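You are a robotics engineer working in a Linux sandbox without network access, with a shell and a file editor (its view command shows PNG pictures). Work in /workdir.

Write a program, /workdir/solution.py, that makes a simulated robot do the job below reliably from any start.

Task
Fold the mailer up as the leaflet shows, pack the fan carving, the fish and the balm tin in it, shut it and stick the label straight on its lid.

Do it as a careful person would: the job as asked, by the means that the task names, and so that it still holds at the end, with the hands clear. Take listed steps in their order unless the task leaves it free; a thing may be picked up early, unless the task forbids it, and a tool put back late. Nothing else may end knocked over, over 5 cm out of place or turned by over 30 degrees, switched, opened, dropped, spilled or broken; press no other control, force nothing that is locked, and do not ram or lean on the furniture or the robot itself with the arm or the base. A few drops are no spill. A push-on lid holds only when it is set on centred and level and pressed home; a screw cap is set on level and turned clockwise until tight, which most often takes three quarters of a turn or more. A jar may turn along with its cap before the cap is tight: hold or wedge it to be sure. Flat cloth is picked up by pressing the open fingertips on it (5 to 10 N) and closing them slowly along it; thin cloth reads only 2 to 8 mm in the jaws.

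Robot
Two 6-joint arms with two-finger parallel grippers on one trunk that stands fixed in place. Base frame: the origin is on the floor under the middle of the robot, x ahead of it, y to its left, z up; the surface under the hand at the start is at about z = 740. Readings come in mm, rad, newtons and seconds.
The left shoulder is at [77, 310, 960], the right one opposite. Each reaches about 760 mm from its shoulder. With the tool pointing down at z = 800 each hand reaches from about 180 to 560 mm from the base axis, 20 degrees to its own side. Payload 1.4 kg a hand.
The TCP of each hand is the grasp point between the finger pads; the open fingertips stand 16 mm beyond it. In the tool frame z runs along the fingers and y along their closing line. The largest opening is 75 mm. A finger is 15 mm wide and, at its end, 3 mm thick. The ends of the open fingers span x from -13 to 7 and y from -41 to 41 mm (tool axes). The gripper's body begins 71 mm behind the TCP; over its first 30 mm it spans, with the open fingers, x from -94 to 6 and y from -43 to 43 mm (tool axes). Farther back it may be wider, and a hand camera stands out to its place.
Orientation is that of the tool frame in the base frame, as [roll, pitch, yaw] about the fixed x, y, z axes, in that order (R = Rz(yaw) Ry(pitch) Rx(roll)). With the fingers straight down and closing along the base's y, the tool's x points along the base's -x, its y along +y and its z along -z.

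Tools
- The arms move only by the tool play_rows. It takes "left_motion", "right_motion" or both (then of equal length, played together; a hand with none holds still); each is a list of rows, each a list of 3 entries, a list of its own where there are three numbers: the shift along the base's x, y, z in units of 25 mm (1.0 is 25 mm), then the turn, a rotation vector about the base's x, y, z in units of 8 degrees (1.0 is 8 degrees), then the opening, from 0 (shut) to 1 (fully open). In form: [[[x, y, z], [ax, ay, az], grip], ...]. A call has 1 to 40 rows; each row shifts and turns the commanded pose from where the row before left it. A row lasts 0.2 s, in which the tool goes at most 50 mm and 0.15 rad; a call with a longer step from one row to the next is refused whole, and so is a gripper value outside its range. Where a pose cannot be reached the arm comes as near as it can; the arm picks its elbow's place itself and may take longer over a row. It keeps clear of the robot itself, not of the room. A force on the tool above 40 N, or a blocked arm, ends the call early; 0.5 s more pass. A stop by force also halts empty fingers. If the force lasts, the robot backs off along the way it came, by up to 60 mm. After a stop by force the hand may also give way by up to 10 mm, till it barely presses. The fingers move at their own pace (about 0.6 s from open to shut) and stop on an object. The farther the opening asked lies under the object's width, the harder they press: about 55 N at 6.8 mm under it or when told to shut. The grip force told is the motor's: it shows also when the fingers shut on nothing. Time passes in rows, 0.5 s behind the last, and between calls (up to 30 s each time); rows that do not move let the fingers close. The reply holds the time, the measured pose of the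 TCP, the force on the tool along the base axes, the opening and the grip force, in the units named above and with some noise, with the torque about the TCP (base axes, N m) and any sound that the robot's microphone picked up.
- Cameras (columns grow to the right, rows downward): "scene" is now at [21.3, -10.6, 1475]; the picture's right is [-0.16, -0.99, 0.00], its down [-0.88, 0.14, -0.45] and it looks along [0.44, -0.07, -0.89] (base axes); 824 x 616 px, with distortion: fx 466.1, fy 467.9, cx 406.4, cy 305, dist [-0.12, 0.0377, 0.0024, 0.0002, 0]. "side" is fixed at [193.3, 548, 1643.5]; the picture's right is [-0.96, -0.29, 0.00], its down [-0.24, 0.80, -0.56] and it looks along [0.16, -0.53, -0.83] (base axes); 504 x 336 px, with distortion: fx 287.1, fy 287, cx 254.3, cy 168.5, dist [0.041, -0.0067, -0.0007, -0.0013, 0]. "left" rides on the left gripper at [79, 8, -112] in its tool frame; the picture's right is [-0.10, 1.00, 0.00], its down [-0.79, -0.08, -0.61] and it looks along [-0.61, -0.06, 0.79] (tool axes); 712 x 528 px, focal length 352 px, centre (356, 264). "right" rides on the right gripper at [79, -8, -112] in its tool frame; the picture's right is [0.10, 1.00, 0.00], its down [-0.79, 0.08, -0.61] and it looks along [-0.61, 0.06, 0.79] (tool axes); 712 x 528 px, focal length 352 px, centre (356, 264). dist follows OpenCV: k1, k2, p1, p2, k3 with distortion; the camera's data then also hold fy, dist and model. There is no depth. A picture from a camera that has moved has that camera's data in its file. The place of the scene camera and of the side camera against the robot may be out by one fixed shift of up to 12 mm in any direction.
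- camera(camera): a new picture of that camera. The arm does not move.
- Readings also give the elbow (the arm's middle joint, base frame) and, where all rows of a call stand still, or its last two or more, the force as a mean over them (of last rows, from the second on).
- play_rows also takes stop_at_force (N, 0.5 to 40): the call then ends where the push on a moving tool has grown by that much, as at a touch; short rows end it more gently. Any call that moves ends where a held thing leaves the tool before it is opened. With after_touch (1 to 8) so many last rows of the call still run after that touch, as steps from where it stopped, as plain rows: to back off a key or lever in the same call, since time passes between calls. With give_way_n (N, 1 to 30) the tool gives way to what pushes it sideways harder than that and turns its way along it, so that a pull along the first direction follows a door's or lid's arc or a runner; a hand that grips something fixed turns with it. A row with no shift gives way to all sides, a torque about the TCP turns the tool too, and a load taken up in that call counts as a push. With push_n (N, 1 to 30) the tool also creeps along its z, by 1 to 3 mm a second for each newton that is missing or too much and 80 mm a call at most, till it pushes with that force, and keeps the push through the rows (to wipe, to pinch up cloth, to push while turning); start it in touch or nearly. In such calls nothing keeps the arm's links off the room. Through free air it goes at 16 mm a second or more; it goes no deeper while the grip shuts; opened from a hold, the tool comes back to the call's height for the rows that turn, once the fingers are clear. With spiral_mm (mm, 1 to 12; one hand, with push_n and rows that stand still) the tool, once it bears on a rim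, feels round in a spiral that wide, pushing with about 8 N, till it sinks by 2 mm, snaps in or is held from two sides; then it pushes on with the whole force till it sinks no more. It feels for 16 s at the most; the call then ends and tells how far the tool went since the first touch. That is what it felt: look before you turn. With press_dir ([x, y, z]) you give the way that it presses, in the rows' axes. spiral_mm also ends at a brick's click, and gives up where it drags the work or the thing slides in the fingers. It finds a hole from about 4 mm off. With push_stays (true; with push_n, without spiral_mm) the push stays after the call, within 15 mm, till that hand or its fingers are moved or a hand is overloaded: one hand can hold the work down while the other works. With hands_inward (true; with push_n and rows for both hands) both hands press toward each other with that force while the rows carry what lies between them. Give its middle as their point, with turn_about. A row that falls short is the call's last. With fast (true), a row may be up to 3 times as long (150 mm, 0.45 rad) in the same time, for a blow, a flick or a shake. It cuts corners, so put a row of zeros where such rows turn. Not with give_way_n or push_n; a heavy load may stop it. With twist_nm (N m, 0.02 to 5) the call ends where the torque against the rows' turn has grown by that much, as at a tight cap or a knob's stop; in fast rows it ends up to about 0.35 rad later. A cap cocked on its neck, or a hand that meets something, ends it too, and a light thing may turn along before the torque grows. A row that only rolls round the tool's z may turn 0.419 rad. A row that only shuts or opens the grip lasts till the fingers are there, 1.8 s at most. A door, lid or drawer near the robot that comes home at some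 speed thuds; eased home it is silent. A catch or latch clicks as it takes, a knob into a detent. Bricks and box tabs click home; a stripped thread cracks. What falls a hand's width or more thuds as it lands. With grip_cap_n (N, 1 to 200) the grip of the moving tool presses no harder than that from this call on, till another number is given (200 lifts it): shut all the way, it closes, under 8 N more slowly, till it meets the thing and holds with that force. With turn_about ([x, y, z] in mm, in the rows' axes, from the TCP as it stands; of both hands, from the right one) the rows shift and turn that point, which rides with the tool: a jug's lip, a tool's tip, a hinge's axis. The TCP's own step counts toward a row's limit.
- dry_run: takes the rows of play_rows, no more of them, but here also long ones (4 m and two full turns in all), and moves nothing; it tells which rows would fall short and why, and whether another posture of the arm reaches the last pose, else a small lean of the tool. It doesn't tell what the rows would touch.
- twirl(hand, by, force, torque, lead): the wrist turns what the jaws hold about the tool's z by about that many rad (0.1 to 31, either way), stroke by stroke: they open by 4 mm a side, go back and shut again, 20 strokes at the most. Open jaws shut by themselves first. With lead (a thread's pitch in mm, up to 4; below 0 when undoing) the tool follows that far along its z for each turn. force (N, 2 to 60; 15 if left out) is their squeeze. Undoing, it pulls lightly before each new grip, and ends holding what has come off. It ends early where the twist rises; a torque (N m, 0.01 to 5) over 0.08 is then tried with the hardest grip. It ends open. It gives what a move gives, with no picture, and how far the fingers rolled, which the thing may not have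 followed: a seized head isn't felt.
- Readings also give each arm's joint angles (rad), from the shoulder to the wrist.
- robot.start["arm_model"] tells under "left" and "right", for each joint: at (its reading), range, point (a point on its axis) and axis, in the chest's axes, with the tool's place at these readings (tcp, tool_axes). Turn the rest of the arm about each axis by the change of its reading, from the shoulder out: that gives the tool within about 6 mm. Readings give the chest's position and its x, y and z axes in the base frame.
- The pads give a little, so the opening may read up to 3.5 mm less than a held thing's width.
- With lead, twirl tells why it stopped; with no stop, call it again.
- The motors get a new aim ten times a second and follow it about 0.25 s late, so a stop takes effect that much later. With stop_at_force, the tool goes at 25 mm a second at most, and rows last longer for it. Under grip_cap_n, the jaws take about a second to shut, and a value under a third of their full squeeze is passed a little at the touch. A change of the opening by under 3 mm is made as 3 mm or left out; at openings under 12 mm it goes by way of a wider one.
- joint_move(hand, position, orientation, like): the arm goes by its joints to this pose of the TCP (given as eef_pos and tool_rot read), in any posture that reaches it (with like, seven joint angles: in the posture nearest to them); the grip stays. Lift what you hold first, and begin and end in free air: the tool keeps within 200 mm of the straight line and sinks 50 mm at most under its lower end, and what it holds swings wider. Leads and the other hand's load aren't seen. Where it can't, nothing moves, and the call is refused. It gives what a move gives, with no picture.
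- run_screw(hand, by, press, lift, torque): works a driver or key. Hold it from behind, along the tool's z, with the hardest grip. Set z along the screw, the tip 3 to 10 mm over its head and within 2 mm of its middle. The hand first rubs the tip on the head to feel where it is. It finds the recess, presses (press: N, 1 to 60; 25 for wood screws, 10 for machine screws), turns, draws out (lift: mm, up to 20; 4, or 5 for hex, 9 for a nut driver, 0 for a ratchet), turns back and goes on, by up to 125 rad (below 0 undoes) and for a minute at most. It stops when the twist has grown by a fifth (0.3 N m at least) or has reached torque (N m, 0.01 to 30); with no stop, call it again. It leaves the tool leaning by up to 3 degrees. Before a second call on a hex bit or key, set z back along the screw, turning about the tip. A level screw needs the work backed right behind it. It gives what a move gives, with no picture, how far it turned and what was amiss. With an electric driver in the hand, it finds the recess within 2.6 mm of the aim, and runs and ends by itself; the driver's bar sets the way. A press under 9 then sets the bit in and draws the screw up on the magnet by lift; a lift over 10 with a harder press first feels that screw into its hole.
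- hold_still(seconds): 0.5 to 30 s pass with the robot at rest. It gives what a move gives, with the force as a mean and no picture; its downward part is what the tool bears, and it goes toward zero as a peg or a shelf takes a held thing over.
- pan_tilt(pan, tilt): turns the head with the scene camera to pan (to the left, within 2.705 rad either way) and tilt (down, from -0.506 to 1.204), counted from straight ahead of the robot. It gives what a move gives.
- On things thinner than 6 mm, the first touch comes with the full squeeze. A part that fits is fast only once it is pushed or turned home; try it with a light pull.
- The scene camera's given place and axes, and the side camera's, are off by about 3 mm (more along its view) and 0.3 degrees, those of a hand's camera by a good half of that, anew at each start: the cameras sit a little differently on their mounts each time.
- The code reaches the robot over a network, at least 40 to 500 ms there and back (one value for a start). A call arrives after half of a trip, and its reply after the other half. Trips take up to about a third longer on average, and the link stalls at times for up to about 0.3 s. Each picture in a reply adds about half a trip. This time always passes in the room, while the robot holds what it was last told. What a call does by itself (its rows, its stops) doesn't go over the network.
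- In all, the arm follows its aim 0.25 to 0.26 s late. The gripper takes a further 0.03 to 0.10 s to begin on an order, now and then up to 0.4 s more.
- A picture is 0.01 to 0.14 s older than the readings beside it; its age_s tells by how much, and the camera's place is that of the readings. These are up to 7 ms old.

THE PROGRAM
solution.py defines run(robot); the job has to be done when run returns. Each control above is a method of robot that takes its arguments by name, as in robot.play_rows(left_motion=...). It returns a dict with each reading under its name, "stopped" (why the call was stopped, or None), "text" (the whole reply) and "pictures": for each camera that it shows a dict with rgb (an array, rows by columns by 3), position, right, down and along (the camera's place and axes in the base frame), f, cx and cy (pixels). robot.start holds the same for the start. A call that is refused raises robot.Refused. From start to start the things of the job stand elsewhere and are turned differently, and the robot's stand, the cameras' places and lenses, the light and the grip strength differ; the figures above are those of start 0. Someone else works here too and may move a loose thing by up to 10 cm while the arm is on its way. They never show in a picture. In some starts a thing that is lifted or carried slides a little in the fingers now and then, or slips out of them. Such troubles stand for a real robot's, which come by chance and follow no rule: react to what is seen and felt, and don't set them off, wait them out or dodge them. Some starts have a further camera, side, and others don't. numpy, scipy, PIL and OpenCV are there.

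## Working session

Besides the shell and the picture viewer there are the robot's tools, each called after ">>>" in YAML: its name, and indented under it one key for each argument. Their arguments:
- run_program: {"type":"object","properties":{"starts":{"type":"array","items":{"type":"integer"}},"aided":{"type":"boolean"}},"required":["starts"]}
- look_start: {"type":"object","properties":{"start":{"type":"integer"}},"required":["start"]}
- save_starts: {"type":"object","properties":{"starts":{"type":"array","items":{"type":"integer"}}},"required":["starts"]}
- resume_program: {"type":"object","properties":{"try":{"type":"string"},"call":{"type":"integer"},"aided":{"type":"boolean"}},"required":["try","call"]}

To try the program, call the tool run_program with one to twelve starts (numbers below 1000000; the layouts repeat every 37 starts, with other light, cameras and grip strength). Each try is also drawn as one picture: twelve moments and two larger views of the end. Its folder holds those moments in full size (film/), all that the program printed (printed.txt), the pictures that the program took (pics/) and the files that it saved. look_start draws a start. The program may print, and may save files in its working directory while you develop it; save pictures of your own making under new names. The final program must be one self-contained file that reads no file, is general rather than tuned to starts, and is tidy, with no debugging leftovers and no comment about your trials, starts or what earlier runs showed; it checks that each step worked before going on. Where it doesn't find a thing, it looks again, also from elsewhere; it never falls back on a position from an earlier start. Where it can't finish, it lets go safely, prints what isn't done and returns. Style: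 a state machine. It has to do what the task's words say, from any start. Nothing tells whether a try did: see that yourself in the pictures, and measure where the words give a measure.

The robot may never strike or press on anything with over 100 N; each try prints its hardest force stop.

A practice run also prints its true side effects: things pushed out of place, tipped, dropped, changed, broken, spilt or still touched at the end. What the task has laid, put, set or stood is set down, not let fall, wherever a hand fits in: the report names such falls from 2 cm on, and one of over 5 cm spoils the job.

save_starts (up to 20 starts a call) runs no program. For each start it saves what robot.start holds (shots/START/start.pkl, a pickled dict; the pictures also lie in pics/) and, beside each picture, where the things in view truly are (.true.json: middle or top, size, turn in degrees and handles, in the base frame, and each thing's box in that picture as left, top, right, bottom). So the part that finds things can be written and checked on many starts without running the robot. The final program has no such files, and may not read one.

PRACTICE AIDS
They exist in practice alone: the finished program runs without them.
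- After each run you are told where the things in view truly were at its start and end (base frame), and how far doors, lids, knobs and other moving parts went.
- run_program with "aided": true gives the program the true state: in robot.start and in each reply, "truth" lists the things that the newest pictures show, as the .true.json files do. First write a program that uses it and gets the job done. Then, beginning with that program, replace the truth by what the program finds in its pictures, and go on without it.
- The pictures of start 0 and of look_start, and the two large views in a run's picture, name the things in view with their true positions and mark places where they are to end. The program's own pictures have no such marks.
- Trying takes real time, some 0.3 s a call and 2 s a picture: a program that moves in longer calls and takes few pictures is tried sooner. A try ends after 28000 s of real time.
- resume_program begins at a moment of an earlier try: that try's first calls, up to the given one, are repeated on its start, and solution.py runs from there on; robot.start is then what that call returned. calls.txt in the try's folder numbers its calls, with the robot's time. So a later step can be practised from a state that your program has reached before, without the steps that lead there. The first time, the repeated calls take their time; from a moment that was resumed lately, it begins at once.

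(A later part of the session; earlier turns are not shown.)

```bash
cd /workdir && cat sm.sh o.sh dev/off.py dev/data.py dev/v1.py dev/v2.py dev/v3.py dev/x7.py; ls runs | tail -30; ./sm.sh 081
```

```text
#!/bin/bash
date; for d in runs/$1_*; do echo "== $d $(grep saved $d/out.txt | tail -1)"; grep -E "LOC (drag|started|pin test)|STOP|SOUND|END" $d/out.txt | sed 's/moved.*//;s/^[0-9]* LOC //;s/\(started [a-z0-9]*\).*/\1/;s/started /s/' | cut -c1-70 | tr '\n' ';'; echo; tail -3 $d/out.txt | grep . | cut -c1-200; done
#!/bin/bash
# o.sh [n last pictures]
d=$(ls -d /workdir/runs/* | tail -1); echo $d; date +%T; cat $d/out.txt
python3 /workdir/m.py -w ${2:-480} -r 200,130,680,490 $(ls $d/c[0-9]*.png | tail -${1:-6})
import glob
exec(''.join(open(f).read() for f in sorted(glob.glob('/workdir/src/*.py'))))
np.set_printoptions(precision=0,suppress=True,linewidth=200)
import pickle
st=pickle.load(open('/workdir/shots/0/start.pkl','rb'))
L,R=[Hand(None,n,st) for n in ('left','right')]
def tr(h,fr,**s):
    s={**Hand.PLAIN,**s};j=h.joints_at(fr,s)
    axes=(fr.axes@turn([0,0,-h.side*s['heading']])@turn([-h.side*s['roll'],0,0])@turn([0,-s['pitch'],0])@DOWN)
    return round(float(np.linalg.norm(turn_of(h.chain.true_tcp(j)[1]@axes.T)))),j
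import glob,pickle,os,sys,time
exec(''.join(open(f).read() for f in sorted(glob.glob('/workdir/src/*.py'))))
np.set_printoptions(precision=1,suppress=True,linewidth=200)
def note(*a):pass
def records(d):
    log=pickle.load(open(d+'/log.pkl','rb'));cams={n:r['cam'] for n,k,r in log if k=='camera'}
    for n,k,r in log:
        if k=='loc':
            r=dict(r,n=n,dir=d,cams={});m=n
            while m in cams and (m==n or cams[m]['name']!='scene'): r['cams'][cams[m]['name']]=(m,cams[m]);m+=1
            r['first']=min(cams.items(),key=lambda c:c[0]);yield r
def picture(d,m,c): return dict(c,rgb=cv2.imread(f"{d}/c{m:03d}_{c['name']}.png")[:,:,::-1].copy())
def view_of(r,name='scene'):
    v=View(picture(r['dir'],*(r['first'] if name=='first' else r['cams'][name])))
    if name in('scene','first'): v.place,v.axes=r['scene_pose']
    else:
        h=r['hands'][name=='right'];ch=Chain(1 if name=='left' else -1);ch.__dict__.update(h['chain']);tcp,ax=ch.true_tcp(h['joints'])
        v.place,v.axes=tcp+ax@h['axes'].T@(v.place-h['tcp']),ax@h['axes'].T@v.axes
    return v
def sheet(ims,cols,f='/tmp/m.jpg'):
    h=max(i.shape[0] for i in ims);w=max(i.shape[1] for i in ims);rows=-(-len(ims)//cols);S=np.zeros((rows*h,cols*w,3),np.uint8)
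    for k,i in enumerate(ims): S[k//cols*h:k//cols*h+i.shape[0],k%cols*w:k%cols*w+i.shape[1]]=i
    cv2.imwrite(f,S[:,:,::-1],[1,88])
def crop(v,box,half=150,size=360,text='',pts=()):
    c=v.project(box.world([40,0,40]));s=size/2/half;M=np.array([[s,0,size/2-s*c[0]],[0,s,size/2-s*c[1]]])
    im=cv2.warpAffine(v.rgb,M,(size,size),flags=cv2.INTER_CUBIC)
    for P,col in pts:
        for p in v.project(P)@M[:,:2].T+M[:,2]: cv2.circle(im,tuple(int(x) for x in np.rint(p*4)),3,col,-1,cv2.LINE_AA,2)
    cv2.putText(im,text,(2,12),0,0.4,(255,255,0),1);return im
exec(open('/workdir/dev/data.py').read())
cv2.setNumThreads(1)
rng=np.random.default_rng(0);out={}
for d in sys.argv[1:]:
    R=list(records(d));v0=view_of(R[0],'first');b0=Frame(*R[0]['dbg'][1])
    cw=np.nanmedian(v0.plan(warmth(v0.rgb),b0,50,5,CARD))
    for r in R:
        t=time.time();v=view_of(r);E=Edges(v,cw);t1=time.time();T=Frame(*r['box']);A={n:r['all'].get(n,0) for n in PANELS}
        b=T.moved(*rng.uniform(-1,1,3)*[10,10,3])
        s,b=E.search(b,A,18,1.5,5);s,b=E.search(b,A,1.5,0.3,0.6);t2=time.time()
        P,w,wt,_=E.sample(b,A);obs=(wt*(E.support(E.pixels(P)[:,None].astype(np.float32),w)[:,0]!=0)).sum()
        out.setdefault(r['tag'][:9],[]).append([*T.local(b.origin)[:2],b.yaw-T.yaw,s,s/obs*10])
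    print(d,cw,t1-t,t2-t1,time.time()-t2,len(P))
for k,e in out.items():
    e=np.array(e);print('%-10s'%k,len(e),'mean',e.mean(0),'maxabs',np.abs(e[:,:3]).max(0),'min',e[:,3:].min(0))
exec(open('/workdir/dev/data.py').read())
cv2.setNumThreads(1)
rng=np.random.default_rng(0);out={};IM=[]
for d in sys.argv[1:]:
    R=list(records(d));v0=view_of(R[0],'first');b0=Frame(*R[0]['dbg'][1])
    cw=np.nanmedian(v0.plan(warmth(v0.rgb),b0,50,5,CARD))
    for r in R:
        tag=r['tag'];h=[c for c in r['cams'] if c!='scene'];W=h[0] if h else ''
        Q={'started 1':[(W+' inner',30,0,60)],'started f':[(W+' front ear',90,0,120)],'started b':[(W+' back ear',90,0,120)],'tilted':[('front',28,0,70)],'front up':[('front',89,0,93)],'pin test':[('front',89,40,93)],
           'pinned':[('front',89,40,93)],'lifted':[('left outer',30,0,70)],'lifted2':[('right outer',30,0,70)],'tucked':[('tuck',65,0,110)],'tuck star':[('tuck',35,0,110)],'wings':[('left wing',95,0,130),('right wing',95,0,130),('tuck',65,0,110)],'shut':[('lid',90,0,93)]}.get(tag[:9],[])
        for n,a0,lo,hi in Q:
            if n not in PANELS: continue
            T=Frame(*r['box']);E=Edges(view_of(r),T);A={n:r['all'].get(n,0) for n in PANELS};tr=A[n];A[n]=a0
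            b=T.moved(*rng.uniform(-1,1,3)*[10,10,3])
            s,b=E.search(b,A,18,1.5,5);s,b=E.search(b,A,1.5,0.3,0.6)
            E.frame=b;H=[Edges(view_of(r,c),b,3) for c in h]
            for x in H: x.frame=x.search(b,A,4,0.7,1.2)[1]
            C=np.arange(lo,hi,1.5)
            f=lambda S:fit_hinge(S,A,n,C)
            out.setdefault(tag[:9]+':'+n.split()[-1],[]).append('%d%s/%d'%(tr,'' if n in r['now'] else '?',f([E]))+('/%d/%d'%(f(H),f([E]+H)) if H else ''))
            if H and abs(f(H)-tr)>8 or abs(f([E])-tr)>8 and n in r['now'] and tag!='pin test':
                for x in [E]+H: IM.append(crop(x.view,b,*((130,380) if x is E else (400,380)),f'{d[-2:]} {n} {tr} {f([x])}',[(visible_edges(x.frame,{**A,n:tr},x.view.place)[0],(0,255,0))]))
if IM: sheet(IM[:12],4)
for k,e in out.items(): print(k,*e)
exec(open('/workdir/dev/data.py').read())
import json
cv2.setNumThreads(1);np.set_printoptions(precision=2)
def tt(r,n):
    a,b=[Frame(*f) for f in r['dbg']];t=r['truth'][n];return Frame(*b.world(a.local(t['centre']))[:2],t['yaw']+90)
S={}
def rec(key,r,n,res):
    s,f=res;T=tt(r,n);S.setdefault((key,n),[]).append([s,*T.local(f.origin)[:2],((f.yaw-T.yaw+180)%360-180)*(n!='balm tin')])
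SW={'fish':180,'fan carving':180,'balm tin':0,'label':45}
for d in sorted(glob.glob('runs/081_*')+glob.glob('runs/079_*')[:5]):
    R=list(records(d))
    if not R: continue
    r=R[0];st=int(d.split('start')[1]);r=dict(r,truth=json.load(open(f'shots/{st%37}/truth.json')));b=Frame(*r['dbg'][1]);t=time.time()
    for n in SW: rec('scene',r,n,match_thing(view_of(r,'first'),n,Frame(480,b.y+(-250 if n=='label' else 200)),75 if n=='label' else 9,300,SW[n]))
    t=time.time()-t
    for r in R:
        b=Frame(*r['box'])
        if r['tag'].startswith('over') or r['tag']=='label':
            n=r['tag'].replace('over ','');rec('hand',r,n,match_thing(view_of(r,'right' if n=='label' else 'left'),n,tt(r,n),75 if n=='label' else 9,40,min(SW[n],20)))
        if r['tag']=='packed':
            for n in list(SW)[:3]: rec('inbox',r,n,match_thing(view_of(r),n,b,3,100,SW[n]))
        if r['tag']=='locked2':
            for n in list(SW)[:3]: rec('emptybox',r,n,match_thing(view_of(r),n,b,3,100,SW[n]))
        if r['tag']=='end':
            for n in SW: rec('gone',r,n,match_thing(view_of(r),n,Frame(480,b.y+(-450 if n=='label' else 200)),75 if n=='label' else 9,300,SW[n]))
        if r['tag']=='label held':
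            rec('held',r,'label',match_thing(view_of(r),'label',b.moved(12,-20,0).sloped(146,33),0,20,20))
print(t)
for k,e in S.items(): e=np.array(e);print(k,len(e),np.median(e,0),e.min(0),e.max(0))
exec(open('/workdir/dev/data.py').read())
import json
np.set_printoptions(precision=2)
def tint(rgb):
    l=np.log(rgb.astype(np.float32)+4);return np.stack([l[...,0]-l[...,1],l[...,1]-l[...,2],l[...,:2].mean(-1)],-1)
S={};ims=[]
def stats(v,things,key,ref):
    f=tint(v.rgb);p=v.plan(f,ref,200,5,0).reshape(-1,3);p=p[np.isfinite(p[:,0])]
    w=p[:,0]+p[:,1];p=p[w>np.percentile(w,65)-0.2];t=np.median(p[p[:,2]>np.median(p[:,2])],0)
    S.setdefault((key,'table'),[]).append(t)
    for n,(fr,h) in things.items():
        if n=='label': P=[[u,w,h] for u in range(-40,41,4) for w in range(-26,27,4)]
        elif n=='balm tin': P=[[15*cos(a),15*sin(a),h] for a in range(0,360,10)]
        else: P=[[u,w,h] for u in range(-8,9,2) for w in range(-20,1,2)]
        S.setdefault((key,n),[]).append(np.nanmedian(v.read(f,fr.world(P)[:,None])[:,0],0)-t)
        if n=='fish': S.setdefault((key,'board'),[]).append(np.nanmedian(v.read(f,fr.world([[-38,w,9] for w in range(-40,40,4)])[:,None])[:,0],0)-t)
def tt(r,n):
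    a,b=[Frame(*f) for f in r['dbg']];t=r['truth'][n];return Frame(*b.world(a.local(t['centre']))[:2],t['yaw']+90),t['centre'][2]-740+8*(n!='label')
for d in sorted(glob.glob('runs/081_*')+glob.glob('runs/079_*')+glob.glob('runs/076_*')):
    R=list(records(d))
    if not R: continue
    r=R[0];st=int(d.split('start')[1]);r=dict(r,truth=json.load(open(f'shots/{st%37}/truth.json')))
    stats(view_of(r,'first'),{n:tt(r,n) for n in('fish','fan carving','balm tin','label') if n in r['truth']},'scene',Frame(*r['box']).moved(100,0,0))
    for r in R:
        if r['tag'].startswith('over') or r['tag']=='label':
            n=r['tag'].replace('over ','');v=view_of(r,'right' if n=='label' else 'left');stats(v,{n:tt(r,n)},'hand',tt(r,n)[0])
            im=np.nan_to_num(v.plan(v.rgb.astype(np.float32),tt(r,n)[0],60,0.4,tt(r,n)[1])).astype(np.uint8);im[::25,::2]=255;im[::2,::25]=255;ims.append(im)
        if r['tag']=='packed': stats(view_of(r),{n:tt(r,n) for n in('fish','fan carving','balm tin')},'inbox',Frame(*r['box']).moved(100,0,0))
for k,e in S.items(): e=np.array(e);print(k,len(e),np.median(e,0),e.min(0),e.max(0))
sheet(ims,5)
075_start23
075_start26
076_start12
076_start17
076_start19
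076_start20
076_start22
076_start23
077_start17
078_start23
079_start12
079_start17
079_start19
079_start20
079_start22
079_start23
079_start26
079_start3
079_start8
080_start23
081_start12
081_start17
081_start19
081_start20
081_start22
081_start23
081_start26
081_start3
081_start31
081_start8
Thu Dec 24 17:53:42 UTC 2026
== runs/081_start12 == saved 776 stuck t839
drag 428 -64 -14 ;drag 340 -57 -3 ;s15;sfront;sback;s15;sfront;sback;pin test 374 -41 -1 ;  STOP 416 stopped in row 4 (left hand): the held thing left the tool;;  SOUND 430 {'heard': 'click, click'};  STOP 477 stopped in row 4 (right hand): the held thing left the tool;  SOUND 487 {'heard': 'click, click'};END [ 14.2 -16.7   0. ] 1.4;
    label {'centre': [382.0, 19.0, 849.0], 'yaw': -83.0, 'tilt': 34, 'foot_top_z': [823.0, 875.0]}
END [ 14.2 -16.7   0. ] 1.4
== saved 776 stuck t839
== runs/081_start17 == saved 509 lifted2 t502
drag 356 -64 35 ;drag 342 -61 5 ;drag 345 -59 3 ;s15;sfront;sback;s15;sfront;sback;pin test 370 -50 1 ;  STOP 455 stopped in row 4 (left hand): the held thing left the tool;;  SOUND 471 {'heard': 'click, click'};
AssertionError
572 pic scene Lbe=90 Lfe=90 Li=99 Lo=90 Lt=82 Rbe=90 Rfe=90 Ri=110 Ro=89 Rt=50
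== runs/081_start19 == saved 611 locked2 t623
drag 242 32 21 ;drag 271 34 13 ;drag 281 36 9 ;drag 288 37 6 ;s15;sfront;sback;s15;sfront;sback;pin test 370 48 0 ;  STOP 523 stopped in row 2 (left hand): the held thing left the tool;;  SOUND 531 {'heard': 'click, click'};  STOP 578 stopped in row 4 (right hand): the held thing left the tool;  SOUND 590 {'heard': 'click, click'};  STOP 647 stopped in row 3 (left hand): the held thing left the tool;;
<run_path>.Failed: stopped in row 3 (left hand): the held thing left the tool; the commanded pose is now the measured one
648 pic scene B=90 Lbe=90 Li=97 Lo=90 Lt=82
== runs/081_start20 == saved 416 lifted t514
drag 311 -172 0 ;s15;sfront;sback;s15;s18;s12;sfront;sback;pin test 366 -161 0 ;  STOP 425 stopped in row 4 (left hand): the held thing left the tool;;
Refused: give rows for one hand, or as many for the one as for the other
427 pic scene Lbe=90 Lfe=90 Li=130 Lo=90 Lt=33 Rbe=93 Rfe=94 Ro=1
== runs/081_start22 == saved 486 lifted2 t448
drag 362 29 -6 ;drag 349 34 -2 ;s15;sfront;sback;s15;sfront;sback;pin test 373 46 1 ;  STOP 426 stopped in row 4 (left hand): the held thing left the tool;;  SOUND 448 {'heard': 'click, click'};
AssertionError
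549 pic scene F=89 Lbe=90 Lfe=90 Li=101 Lo=90 Lt=79 Rbe=83 Rfe=74 Ri=86 Ro=11 Rt=2
== runs/081_start23 == saved 830 stuck t798
drag 314 -19 -3 ;s15;s18;s12;sfront;sback;sback;s15;sfront;sback;pin test 371 -10 -0 ;  STOP 469 stopped in row 4 (left hand): the held thing left the tool;;  SOUND 483 {'heard': 'click, click'};  STOP 530 stopped in row 4 (right hand): the held thing left the tool;  SOUND 541 {'heard': 'click, click'};END [ 11.6 -23.    0. ] -0.1;
    label {'centre': [307.0, 5.0, 848.0], 'yaw': -72.0, 'tilt': 33, 'foot_top_z': [823.0, 873.0]}
END [ 11.6 -23.    0. ] -0.1
== saved 830 stuck t798
== runs/081_start26 == saved 407 lifted t392
drag 413 -121 -10 ;drag 348 -115 -3 ;s15;sfront;sback;s15;sfront;sback;pin test 370 -103 2 ;
AssertionError
443 pic scene B=84 Lbe=93 Lfe=88 Rbe=99 Rfe=98 Rt=1
== runs/081_start3 == saved 441 lifted t422
drag 344 -160 1 ;s15;sfront;sback;s15;s18;s12;s15;sfront;sback;pin test 368 -146 -1 ;  STOP 450 stopped in row 4 (left hand): the held thing left the tool;;
Refused: give rows for one hand, or as many for the one as for the other
452 pic scene Lbe=90 Lfe=90 Li=130 Lo=90 Lt=31 Rbe=93 Rfe=90 Ro=1
== runs/081_start31 == saved 488 lifted t451
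drag 350 -121 -10 ;drag 346 -116 -2 ;s15;sfront;sback;s15;s18;sfront;sback;pin test 373 -107 -0 ;pin test 377 -107 -1 ;pin test 373 -107 0 ;  STOP 497 stopped in row 4 (left hand): the held thing left the tool;;  STOP 499 stopped in row 1 (right hand): the force on the tool passed;
<run_path>.Failed: stopped in row 1 (right hand): the force on the tool passed its limit at 48 N (the readings are from after the stop); the commanded
500 pic scene Lbe=90 Lfe=90 Li=126 Lo=90 Lt=38 Rbe=93 Rfe=90 Ro=1
== runs/081_start8 == saved 375 lifted t437
drag 293 -22 0 ;s15;sfront;sback;s15;sfront;sback;pin test 375 -13 0 ;  STOP 384 stopped in row 4 (left hand): the held thing left the tool;;  STOP 386 stopped in row 1 (right hand): the force on the tool passed;
<run_path>.Failed: stopped in row 1 (right hand): the force on the tool passed its limit at 47 N (the readings are from after the stop); the commanded
387 pic scene Lbe=90 Lfe=90 Li=130 Lo=90 Lt=34 Rbe=93 Rfe=95 Ro=1
```

View /workdir/start0/pics/000_scene.png

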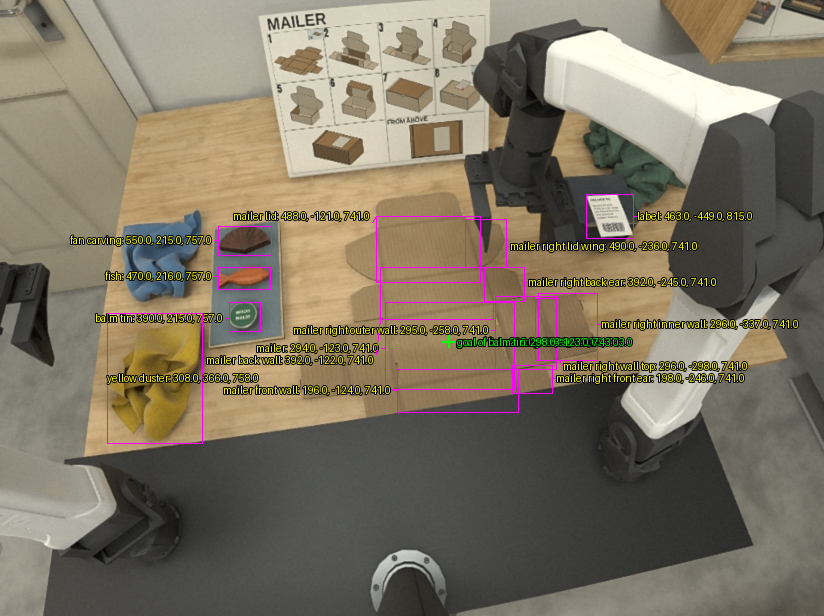

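```bash
cd /workdir && ls runs/081_start12 | head -20 && ls runs/081_start12/film && cut -c1-210 runs/081_start12/out.txt | sed -n 60,175p
```

```text
c006_scene.png
c009_left.png
c012_left.png
c015_left.png
c018_left.png
c021_left.png
c024_left.png
c027_left.png
c030_left.png
c049_scene.png
c052_right.png
c055_right.png
c058_right.png
c061_right.png
c064_right.png
c067_right.png
c070_right.png
c073_right.png
c088_scene.png
c089_scene.png
00_0s.png
01_66s.png
02_132s.png
03_222s.png
04_357s.png
05_426s.png
06_488s.png
07_570s.png
08_669s.png
09_766s.png
10_790s.png
11_839s.png
376 wall turned r t394 at [45.5 95.7 41.9] miss [-0.5  0.7 -0.5] F [ 5.8  1.3 -1.8] p32 gap 2.3 | [368.0, -47.0, 742.0] -91.0 0 B=70 F=88 Lbe=89 Lfe=88 Rbe=91 Rfe=92
378 pin 48 r t396 at [31.6 95.9 32.2] miss [ 0.1  1.4 -0.6] F [-1.8 -2.4 11.1] p49 gap 2.3 | [369.0, -47.0, 741.0] -91.0 0 B=88 F=88 Lbe=89 Lfe=88 Rbe=92 Rfe=92
380 pin 52 r t397 at [30.  96.1 30.5] miss [-1.5  1.6 -2. ] F [-1.8 -0.2 10.4] p52 gap 2.3 | [369.0, -47.0, 741.0] -91.0 0 B=91 F=88 Lbe=89 Lfe=88 Rbe=93 Rfe=92
382 pin 55 r t399 at [29.2 96.2 30. ] miss [-2.3  1.7 -2.2] F [-2.7 -0.3 13.6] p55 gap 2.3 | [369.0, -47.0, 741.0] -91.0 0 B=92 F=88 Lbe=89 Lfe=88 Rbe=93 Rfe=93
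384 pin 57 r t400 at [29.3 95.8 30.4] miss [-2.2  1.3 -1.7] F [-1.8 -0.8 13.9] p57 gap 2.3 | [369.0, -47.0, 741.0] -91.0 0 B=92 F=88 Lbe=89 Lfe=88 Rbe=93 Rfe=93
386 pin 59 r t401 at [29.8 96.3 31.1] miss [-1.7  1.8 -0.9] F [-4.3 -2.1 22.4] p59 gap 2.3 | [369.0, -47.0, 742.0] -91.0 0 B=92 F=88 Lbe=89 Lfe=88 Rbe=93 Rfe=93
388 pin 61 r t403 at [32.3 96.1 34.5] miss [0.8 1.7 2.6] F [-6.8 -3.  28. ] p62 gap 2.3 | [369.0, -47.0, 743.0] -91.0 1 B=89 F=89 Lbe=89 Lfe=88 Rbe=93 Rfe=93 Ro=1
391 LOC pin test 374 -41 -1 moved [1.2 0.8] B=89 F=89 Lbe=89 Lfe=88 Rbe=93 Rfe=94 Ro=1
396  r t409 at [32.5 95.5 34.9] miss [1.  1.  3.1] F [-3.1 -4.  21.7] p62 gap 2.3 | [369.0, -46.0, 743.0] -91.0 2 B=89 F=89 Lfe=88 Rbe=93 Rfe=94 Ri=32 Ro=1
== saved 396 pinned t409
397 LOC pinned 373 -41 -1 moved [-0.1  0.2] B=89 F=89 Lfe=88 Rbe=93 Rfe=94 Ri=32 Ro=1
401 pinched l t418 at [-16.3 204.9  47.9] miss [-1.3 -2.3  0.7] F [2.2 0.7 0.1] p13 gap 2.3 | [369.0, -46.0, 743.0] -90.0 2 B=89 Li=44 Lo=5 Lt=5 Rbe=93 Rfe=94 Ri=32 Ro=1
403 lifted l t422 at [-18.3 105.  128.5] miss [-3.3  2.4 -2.1] F [-0.3  4.7 -2.2] p27 gap 2.3 | [368.0, -44.0, 744.0] -89.0 2 B=89 Li=25 Lo=75 Lt=1 Rbe=94 Rfe=96 Ro=1
407 let go l t426 at [-18.9 223.4 138.9] miss [-3.9  1.4 -1.1] F [ 3.4  0.4 -0.1] p30 gap 0.0 | [368.0, -44.0, 743.0] -89.0 2 B=89 F=90 Li=30 Lt=1 Rbe=94 Rfe=96 Ri=32 Ro=1
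== saved 407 lifted t426
408 LOC lifted 372 -38 1 moved [-1.7  2.5] B=89 F=90 Li=30 Lt=1 Rbe=94 Rfe=96 Ri=32 Ro=1
  NEAR 410 left card 8 step 19/35 finger left inner
412 over l t435 at [ 8.  41.6 95.1] miss [ 3.  -5.1  4.3] F [ 1.7 -4.2 -0.6] p43 gap 74.1 | [368.0, -44.0, 743.0] -89.0 2 Lbe=90 Lfe=90 Li=76 Lo=84 Lt=11 Rbe=94 Rfe=96 Ro=1
  NEAR 414 left card 7 step 10/11 finger left top
414 straddled l t438 at [ 8.3 62.2 35.4] miss [ 3.3 -5.   4.8] F [-1.  -0.8  4.6] p43 gap 34.6 | [368.0, -44.0, 743.0] -89.0 1 Lbe=90 Lfe=90 Li=139 Lo=90 Lt=9 Rbe=94 Rfe=96 Ro=1
  STOP 416 stopped in row 4 (left hand): the held thing left the tool; the commanded pose is now the measured one
420 squeezed l t444 at [ 8.  92.4 27.3] miss [ 3.  -2.6  2.3] F [ 1.3 -6.6 -3.9] p43 gap 8.4 | [367.0, -44.0, 742.0] -89.0 0 Lbe=90 Lfe=90 Li=123 Lo=90 Lt=56 Rbe=94 Rfe=95 Ro=1
424 pressed l t448 at [ 6.5 92.5 16.7] miss [ 1.5 -2.5 -1.3] F [-2.1  0.7 20. ] p42 gap 9.5 | [367.0, -44.0, 742.0] -89.0 0 Lbe=90 Lfe=90 Li=107 Lo=90 Lt=73 Rbe=94 Rfe=95 Ro=1
426 pressed l t449 at [ 4.5 94.  15.4] miss [-0.5 -1.  -2.6] F [-0.8 -1.6 22.2] p42 gap 9.5 | [367.0, -44.0, 742.0] -89.0 0 Lbe=90 Lfe=90 Li=105 Lo=90 Lt=75 Rbe=94 Rfe=95 Ro=1
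428 pressed l t451 at [ 4.9 94.3 14.7] miss [-0.1 -0.7 -3.3] F [-3.   0.7 23.5] p42 gap 9.5 | [367.0, -44.0, 742.0] -89.0 0 Lbe=90 Lfe=90 Li=101 Lo=90 Lt=79 Rbe=94 Rfe=95 Ro=1
  SOUND 430 {'heard': 'click, click'}
430 pressed l t452 at [ 3.6 94.7 13. ] miss [-1.4 -0.3 -5. ] F [-1.8  1.9 25.3] p42 gap 9.5 | [367.0, -44.0, 742.0] -89.0 0 Lbe=90 Lfe=90 Li=100 Lo=90 Lt=80 Rbe=94 Rfe=95 Ro=1
434 opened l t455 at [ 6.9 86.4 17.2] miss [ 1.9 -8.6 -0.8] F [-1.1 -0.5 13.3] p42 gap 24.3 | [367.0, -44.0, 742.0] -89.0 0 Lbe=90 Lfe=90 Li=99 Lo=90 Lt=81 Rbe=94 Rfe=95 Ro=1
== saved 438 locked t458
439 LOC locked 370 -38 0 moved [-1.3 -0.1] Lbe=90 Lfe=90 Li=99 Lo=90 Lt=81 Rbe=94 Rfe=95 Ro=1
447 holding l t464 at [-27.1  92.7  39.1] miss [-2.1 -2.3 -2.9] F [-1.6  1.1 12.1] p17 gap 8.7 | [366.0, -44.0, 742.0] -89.0 0 F=90 Lbe=90 Lfe=90 Li=100 Lo=90 Lt=81 Rbe=94 Rfe=95 Ro=1
== saved 457 swapped t473
458 LOC swapped 348 36 -0 moved [-21.9  74.7] B=89 F=90 Lbe=90 Lfe=90 Li=99 Lo=90 Lt=81 Ri=32
462 pinched r t479 at [-17.6 207.4  45.6] miss [-2.6  0.3 -1.5] F [ 2.7 -0.5 -0.2] p14 gap 2.3 | [343.0, 30.0, 742.0] -90.0 0 F=90 Lbe=90 Lfe=90 Li=99 Lo=90 Lt=81 Rfe=89 Ri=46 Ro=4 Rt=5
464 lifted r t483 at [-19.6 105.9 126.8] miss [-4.6  3.3 -3.8] F [ 0.6 -5.5 -2.1] p26 gap 2.3 | [341.0, 28.0, 744.0] -92.0 1 F=90 Lbe=90 Lfe=90 Li=99 Lo=90 Lt=81 Rfe=89 Ri=24
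468 let go r t488 at [-17.8 225.2 135.4] miss [-2.8  3.2 -4.6] F [-1.3 -0.6  0.9] p30 gap 0.0 | [342.0, 28.0, 742.0] -91.0 1 B=89 F=90 Lbe=90 Lfe=90 Li=100 Lo=90 Lt=81 Ri=33 Rt=1
== saved 468 lifted2 t488
469 LOC lifted2 346 34 -2 moved [-1.7 -2. ] B=89 F=90 Lbe=90 Lfe=90 Li=100 Lo=90 Lt=81 Ri=33 Rt=1
473 over r t497 at [ 7.4 42.6 91.1] miss [ 2.4 -4.2  0.3] F [ 2.2  4.2 -0.9] p42 gap 74.1 | [342.0, 29.0, 742.0] -91.0 1 Lbe=90 Lfe=90 Li=100 Lo=90 Lt=81 Rbe=94 Rfe=90 Ri=78 Ro=85 Rt=10
  NEAR 475 right card 8 step 8/11 finger right inner
475 straddled r t500 at [ 7.7 67.9 31.3] miss [2.7 0.6 0.7] F [ 0.  -0.4  3.7] p43 gap 34.6 | [342.0, 31.0, 742.0] -90.0 0 Lbe=90 Lfe=90 Li=100 Lo=90 Lt=80 Rbe=90 Rfe=90 Ri=140 Ro=90 Rt=9
  STOP 477 stopped in row 4 (right hand): the held thing left the tool; the commanded pose is now the measured one
  NEAR 481 right card 8 step 0/4 finger right top
481 squeezed r t506 at [ 8.1 94.9 26.3] miss [ 3.1 -0.1  1.3] F [ 2.9  2.3 -0.3] p43 gap 8.4 | [342.0, 33.0, 742.0] -90.0 0 Lbe=90 Lfe=90 Li=100 Lo=90 Lt=80 Rbe=90 Rfe=90 Ri=124 Ro=90 Rt=56
485 pressed r t510 at [ 7.4 97.7 17.6] miss [ 2.4  2.7 -0.4] F [-3.6 -2.7 25.6] p43 gap 9.5 | [342.0, 32.0, 742.0] -90.0 0 Lbe=90 Lfe=90 Li=100 Lo=90 Lt=80 Rbe=90 Rfe=90 Ri=104 Ro=90 Rt=76
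  SOUND 487 {'heard': 'click, click'}
487 pressed r t511 at [ 7.1 97.5 17.2] miss [ 2.1  2.5 -0.8] F [-3.6 -2.1 25.6] p43 gap 9.5 | [342.0, 32.0, 742.0] -90.0 0 Lbe=90 Lfe=90 Li=100 Lo=90 Lt=80 Rbe=90 Rfe=90 Ri=100 Ro=90 Rt=80
491 opened r t514 at [ 7.9 90.4 18.5] miss [ 2.9 -4.6  0.5] F [ 1.1  1.1 12.8] p43 gap 23.6 | [342.0, 32.0, 742.0] -90.0 0 Lbe=90 Lfe=90 Li=100 Lo=90 Lt=80 Rbe=90 Rfe=90 Ri=99 Ro=90 Rt=80
498 LOC locked2 347 37 -1 moved [1.  3.3] B=89 F=90 Lbe=90 Lfe=90 Li=100 Lo=90 Lt=80 Rt=80
== saved 508 locked2 t530
511 LOC pack 350 -25 -0 moved [  2.8 -62.5] Rbe=90 Rfe=90 Ri=99 Ro=90 Rt=80
514 LOC over fan carving 349 -25 -0 moved [-0.3  0.2] Lbe=90 Lo=90 Lt=79 Rt=80
    fan carving {'centre': [600.0, 265.0, 757.0], 'yaw': -90.0, 'tilt': 0, 'foot_top_z': [749.0, 765.0]}
  NEAR 517 left tray -4 step 5/7 finger
517 round it l t542 at [ 2.9 -1.1 13.2] miss [ 2.9 -1.1  1.7] F [-7.1  0.3  1.6] p5 gap 74.5 | [345.0, -31.0, 741.0] -90.0 0 Lbe=90 Li=100 Lo=90 Lt=79
  NEAR 519 left tray -1 step 0/5 finger
519 gripped l t545 at [ 2.5 -0.9 11.8] miss [ 2.5 -0.9  0.3] F [2.1 1.  0.2] p6 gap 53.2 | [345.0, -31.0, 741.0] -90.0 0 Lbe=90 Li=100 Lo=90 Lt=79
  NEAR 521 left tray 9 step 0/3 finger
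521 lifted l t546 at [-1.5 -1.1 38.7] miss [-1.5 -1.1 -2.3] F [ 7.8  0.7 -1.8] p5 gap 53.2 | [345.0, -31.0, 741.0] -90.0 0 Lbe=90 Li=100 Lo=90 Lt=79
    fan carving {'centre': [601.0, 265.0, 783.0], 'yaw': -90.0, 'tilt': 0, 'foot_top_z': [775.0, 791.0]}
523 above l t553 at [ -5.2 -42.4  90.3] miss [-0.2 -1.4  0.9] F [-2.   4.8 -0.4] p31 gap 53.2 | [345.0, -31.0, 741.0] -90.0 0 B=89 F=90 Li=100 Lt=79 Rbe=90 Ri=99 Ro=90 Rt=80
527 down l t556 at [  3.5 -40.8   8.5] miss [-0.5  0.2  3.7] F [-6.2  5.4 14.2] p31 gap 53.2 | [345.0, -31.0, 741.0] -90.0 0 B=89 F=90 Lfe=90 Li=100 Lo=90 Rbe=90 Ri=99 Ro=90 Rt=80
529 open l t558 at [  4.1 -42.2   8. ] miss [ 0.1 -1.2  3.2] F [-2.1 -1.7 10.5] p31 gap 61.9 | [345.0, -31.0, 741.0] -90.0 0 B=89 F=90 Lfe=90 Li=100 Lo=90 Rbe=90 Ri=99 Ro=90 Rt=80
531 out l t560 at [  4.5 -40.7  98.4] miss [ 0.5  0.3 -1. ] F [-0.4  0.1 -3.1] p31 gap 61.9 | [345.0, -31.0, 741.0] -90.0 0 B=89 F=90 Lt=79 Rbe=90 Ri=99 Ro=90 Rt=80
    fan carving {'centre': [345.0, -68.0, 751.0], 'yaw': 1.0, 'tilt': 0, 'foot_top_z': [743.0, 759.0]}
534 LOC pack 349 -25 -0 moved [ 0.2 -0.4] F=90 Lbe=90 Lfe=90 Li=100 Lo=90 Lt=79
537 LOC over fish 349 -25 -0 moved [-0.2 -0.1] Lbe=90 Lfe=90 Li=100 Lo=90 Lt=79
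    fish {'centre': [520.0, 266.0, 757.0], 'yaw': -90.0, 'tilt': 0, 'foot_top_z': [749.0, 766.0]}
  NEAR 540 left tray -1 step 5/7 finger
540 round it l t572 at [-1.3 -1.7 11.4] miss [-1.3 -1.7 -0.1] F [-6.8 -0.2  2. ] p-0 gap 59.3 | [345.0, -31.0, 741.0] -90.0 0 Lbe=90 Lfe=90 Li=100 Lo=90 Lt=79
  NEAR 542 left tray -1 step 0/5 finger
542 gripped l t576 at [ 0.2 -1.5 10.8] miss [ 0.2 -1.5 -0.7] F [-6.5  0.2  1.7] p0 gap 30.4 | [345.0, -31.0, 741.0] -90.0 0 Lbe=90 Lfe=90 Li=100 Lo=90 Lt=79
  NEAR 544 left tray 9 step 0/3 finger
544 lifted l t577 at [-1.7 -1.7 39.7] miss [-1.7 -1.7 -1.3] F [ 2.3  0.5 -3.4] p-0 gap 30.4 | [345.0, -31.0, 741.0] -90.0 0 Lbe=90 Lfe=90 Li=100 Lo=90 Lt=79
    fish {'centre': [521.0, 266.0, 785.0], 'yaw': -89.0, 'tilt': 1, 'foot_top_z': [777.0, 794.0]}
546 above l t583 at [-6.8  8.3 89.5] miss [-1.8 -2.7  0.1] F [-2.   3.9 -0.8] p31 gap 30.0 | [345.0, -31.0, 741.0] -90.0 0 B=89 F=90 Lbe=90 Lfe=90 Li=100 Lo=90 Lt=79 Ri=99 Rt=80
550 down l t587 at [ 0.9 12.   8.1] miss [-3.1  1.   3.3] F [-7.4  5.3 19.6] p31 gap 30.0 | [345.0, -31.0, 741.0] -90.0 0 B=89 F=90 Lbe=90 Lfe=90 Li=100 Lo=90 Lt=79 Rbe=90 Ri=99 Ro=90
552 open l t588 at [ 1.  11.8  4.1] miss [-3.   0.8 -0.7] F [-2.1  0.2  5.7] p31 gap 39.1 | [345.0, -31.0, 741.0] -90.0 0 B=89 F=90 Lbe=90 Lfe=90 Li=100 Lo=90 Lt=79 Rbe=90 Ri=99 Ro=90
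554 out l t590 at [ 3.9  9.8 99.1] miss [-0.1 -1.2 -0.3] F [ 0.3 -0.9 -2.7] p31 gap 39.1 | [345.0, -31.0, 741.0] -90.0 0 B=89 F=90 Lbe=90 Lfe=90 Li=100 Lo=90 Lt=79 Rt=80
    fish {'centre': [344.0, -16.0, 751.0], 'yaw': 0.0, 'tilt': 0, 'foot_top_z': [743.0, 760.0]}
557 LOC pack 349 -25 -0 moved [0.2 0.1] F=90 Lbe=90 Lfe=90 Li=100 Lo=90 Lt=79
560 LOC over balm tin 349 -25 -0 moved [-0.2 -0.1] Lbe=90 Lfe=90 Li=100 Lo=90 Lt=79
    balm tin {'centre': [440.0, 265.0, 757.0], 'yaw': -90.0, 'tilt': 0, 'foot_top_z': [749.0, 765.0]}
  NEAR 563 left tray -4 step 5/7 finger
563 round it l t601 at [-0.8  0.4 11.3] miss [-0.8  0.4 -0.2] F [-0.2 -0.8  3.2] p6 gap 73.0 | [345.0, -31.0, 741.0] -90.0 0 B=89 Lbe=90 Lfe=90 Li=100 Lo=90 Lt=79
  NEAR 565 left tray -1 step 0/5 finger
565 gripped l t604 at [-0.6  0.3 11.2] miss [-0.6  0.3 -0.3] F [-1.   0.4  1.4] p6 gap 48.6 | [345.0, -31.0, 741.0] -90.0 0 B=89 Lbe=90 Lfe=90 Li=100 Lo=90 Lt=79
  NEAR 567 left tray 9 step 0/3 finger
567 lifted l t606 at [-1.1  1.1 41.1] miss [-1.1  1.1  0.1] F [ 0.6  0.5 -2.3] p6 gap 48.6 | [345.0, -31.0, 741.0] -90.0 0 B=89 Lbe=90 Lfe=90 Li=100 Lo=90 Lt=79
    balm tin {'centre': [441.0, 266.0, 786.0], 'yaw': -90.0, 'tilt': 0, 'foot_top_z': [778.0, 794.0]}
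569 above l t609 at [-6.  55.3 90.1] miss [-1.   0.3  0.7] F [-2.2  3.7  1.2] p6 gap 48.6 | [345.0, -31.0, 741.0] -90.0 0 B=89 F=90 Lbe=90 Lfe=90 Li=100 Lo=90 Lt=79
573 down l t613 at [-0.8 55.1  6.6] miss [-1.8  0.1  1.8] F [-3.9  3.5 12.8] p6 gap 48.6 | [345.0, -31.0, 741.0] -90.0 0 B=89 F=90 Lbe=90 Lfe=90 Li=100 Lo=90 Lt=79 Ri=99
575 open l t615 at [ 0.4 54.9  6.2] miss [-0.6 -0.1  1.4] F [-0.8  0.8  8.2] p6 gap 57.8 | [345.0, -31.0, 741.0] -90.0 0 B=89 F=89 Lbe=90 Lfe=90 Li=100 Lo=90 Lt=79 Ri=100
577 out l t617 at [ 0.9 56.2 96. ] miss [-0.1  1.2 -3.4] F [ 1.1  0.  -2.7] p6 gap 57.8 | [345.0, -31.0, 741.0] -90.0 0 B=89 F=89 Lbe=90 Lfe=90 Li=100 Lo=90 Lt=79
    balm tin {'centre': [344.0, 27.0, 751.0], 'yaw': -91.0, 'tilt': 0, 'foot_top_z': [743.0, 759.0]}
== saved 579 packed t620
580 LOC packed 349 -25 -0 moved [-0.3  0.2] F=89 Lbe=90 Lfe=90 Li=100 Lo=90 Lt=79
588 holding l t629 at [-26.9  97.1  39.3] miss [-1.9  2.1 -2.7] F [-0.3 -0.9 11.9] p18 gap 8.7 | [344.0, -26.0, 742.0] -90.0 0 B=89 F=89 Lbe=90 Lfe=90 Li=101 Lo=90 Lt=79 Ri=100
== saved 596 placed t636
597 LOC placed 352 14 -1 moved [ 3.1 39.6] B=89 F=89 Lbe=90 Lfe=90 Li=101 Lo=90 Lt=78
605 lid held l t646 at [ 62.   70.2 149.1] miss [-1.5  0.2 -0.9] F [3.1 1.1 7.3] p-1 gap 2.3 | [347.0, 9.0, 742.0] -91.0 0 B=90 F=89 Lbe=90 Lfe=90 Li=101 Lo=90 Lt=78 L=1
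606 LOC lid held 352 15 -1 moved [-0.4  0.2] B=90 F=89 Lbe=90 Lfe=90 Li=101 Lo=90 Lt=78 L=1
612 tuck pinched r t656 at [ 65.7  13.1 233. ] miss [ 2.2 -1.9  0.8] F [-7.5 -3.8  0.2] p1 gap 2.3 | [347.0, 9.0, 742.0] -91.0 0 B=90 Lbe=90 Lfe=90 Li=101 Lo=90 Lt=78 L=1 T=-1
614 tuck bent r t660 at [ 24.9  13.9 207.3] miss [ 0.5 -1.1 -1.9] F [-1.3 -1.3  8.1] p70 gap 1.9 | [350.0, 13.0, 749.0] -91.0 7 Lbe=90 Lfe=90 Li=102 Lo=90 Lt=78 L=9 Rt=80 T=67
616 tuck pressed r t666 at [ 33.4  11.2 204.7] miss [ 8.5 -3.8 26.8] F [-3.5 -1.9  9.7] p69 gap 40.3 | [351.0, 12.0, 744.0] -90.0 2 B=90 Lbe=90 Li=102 Lo=90 Lt=78 L=4 Rt=80 T=68
618 tuck left r t669 at [-13.8  41.  231.7] miss [ -2.4   1.  -15.3] F [ 2.8  2.  -0.5] p57 gap 39.5 | [349.0, 10.0, 741.0] -91.0 0 B=90 Lbe=90 Li=102 Lo=90 Lt=78 L=1 Rt=80 T=38
619 LOC tuck started 354 16 -2 moved [2.  1.4] B=90 Lbe=90 Li=102 Lo=90 Lt=78 L=1 Rt=80 T=38
623 tuck 70 r t674 at [ 15.9   9.2 208.1] miss [ 0.9  4.2 -4.6] F [4.3 0.9 1.1] p1 gap 50.9 | [350.0, 10.0, 741.0] -91.0 0 B=90 Lbe=90 Lfe=90 Li=102 Lo=90 Lt=78 L=1 T=30
625 tuck 100 r t676 at [ 14.1  10.4 180.8] miss [ 2.1  5.4 -6.1] F [0.4 0.6 1.7] p1 gap 54.0 | [350.0, 10.0, 741.0] -91.0 0 B=90 Lbe=90 Li=102 Lo=90 Lt=78 L=1 Rt=79 T=31
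627 tuck 110 r t678 at [ 10.5  10.1 173.5] miss [-3.6  5.1 -4.9] F [-2.  -1.3  5.6] p1 gap 54.0 | [350.0, 10.0, 742.0] -91.0 0 B=90 Lbe=90 Li=102 Lo=90 Lt=78 L=1 Rt=79 T=39
  NEAR 629 right card 8 step 3/9 body tuck
629 tuck 130 r t680 at [ 20.7   9.6 166.6] miss [-1.6  4.6  3.4] F [-4.9 -3.8 22.3] p1 gap 47.5 | [349.0, 10.0, 745.0] -90.0 3 B=90 Lbe=90 Li=102 Lo=90 Lt=78 L=4 Rt=79 T=46
  NEAR 631 right card 8 step 0/21 finger tuck
631 tuck left r t685 at [ 15.3 190.3 238. ] miss [ 0.3  0.3 -2. ] F [-2.9  1.8 -1.6] p3 gap 29.6 | [349.0, 10.0, 742.0] -90.0 0 B=90 Lbe=90 Lfe=90 Li=102 Lo=90 Lt=78 T=38
== saved 631 tucked t685
632 LOC tucked 353 16 -0 moved [-0.4 -0.4] B=90 Lbe=90 Lfe=90 Li=102 Lo=90 Lt=78 T=38
```

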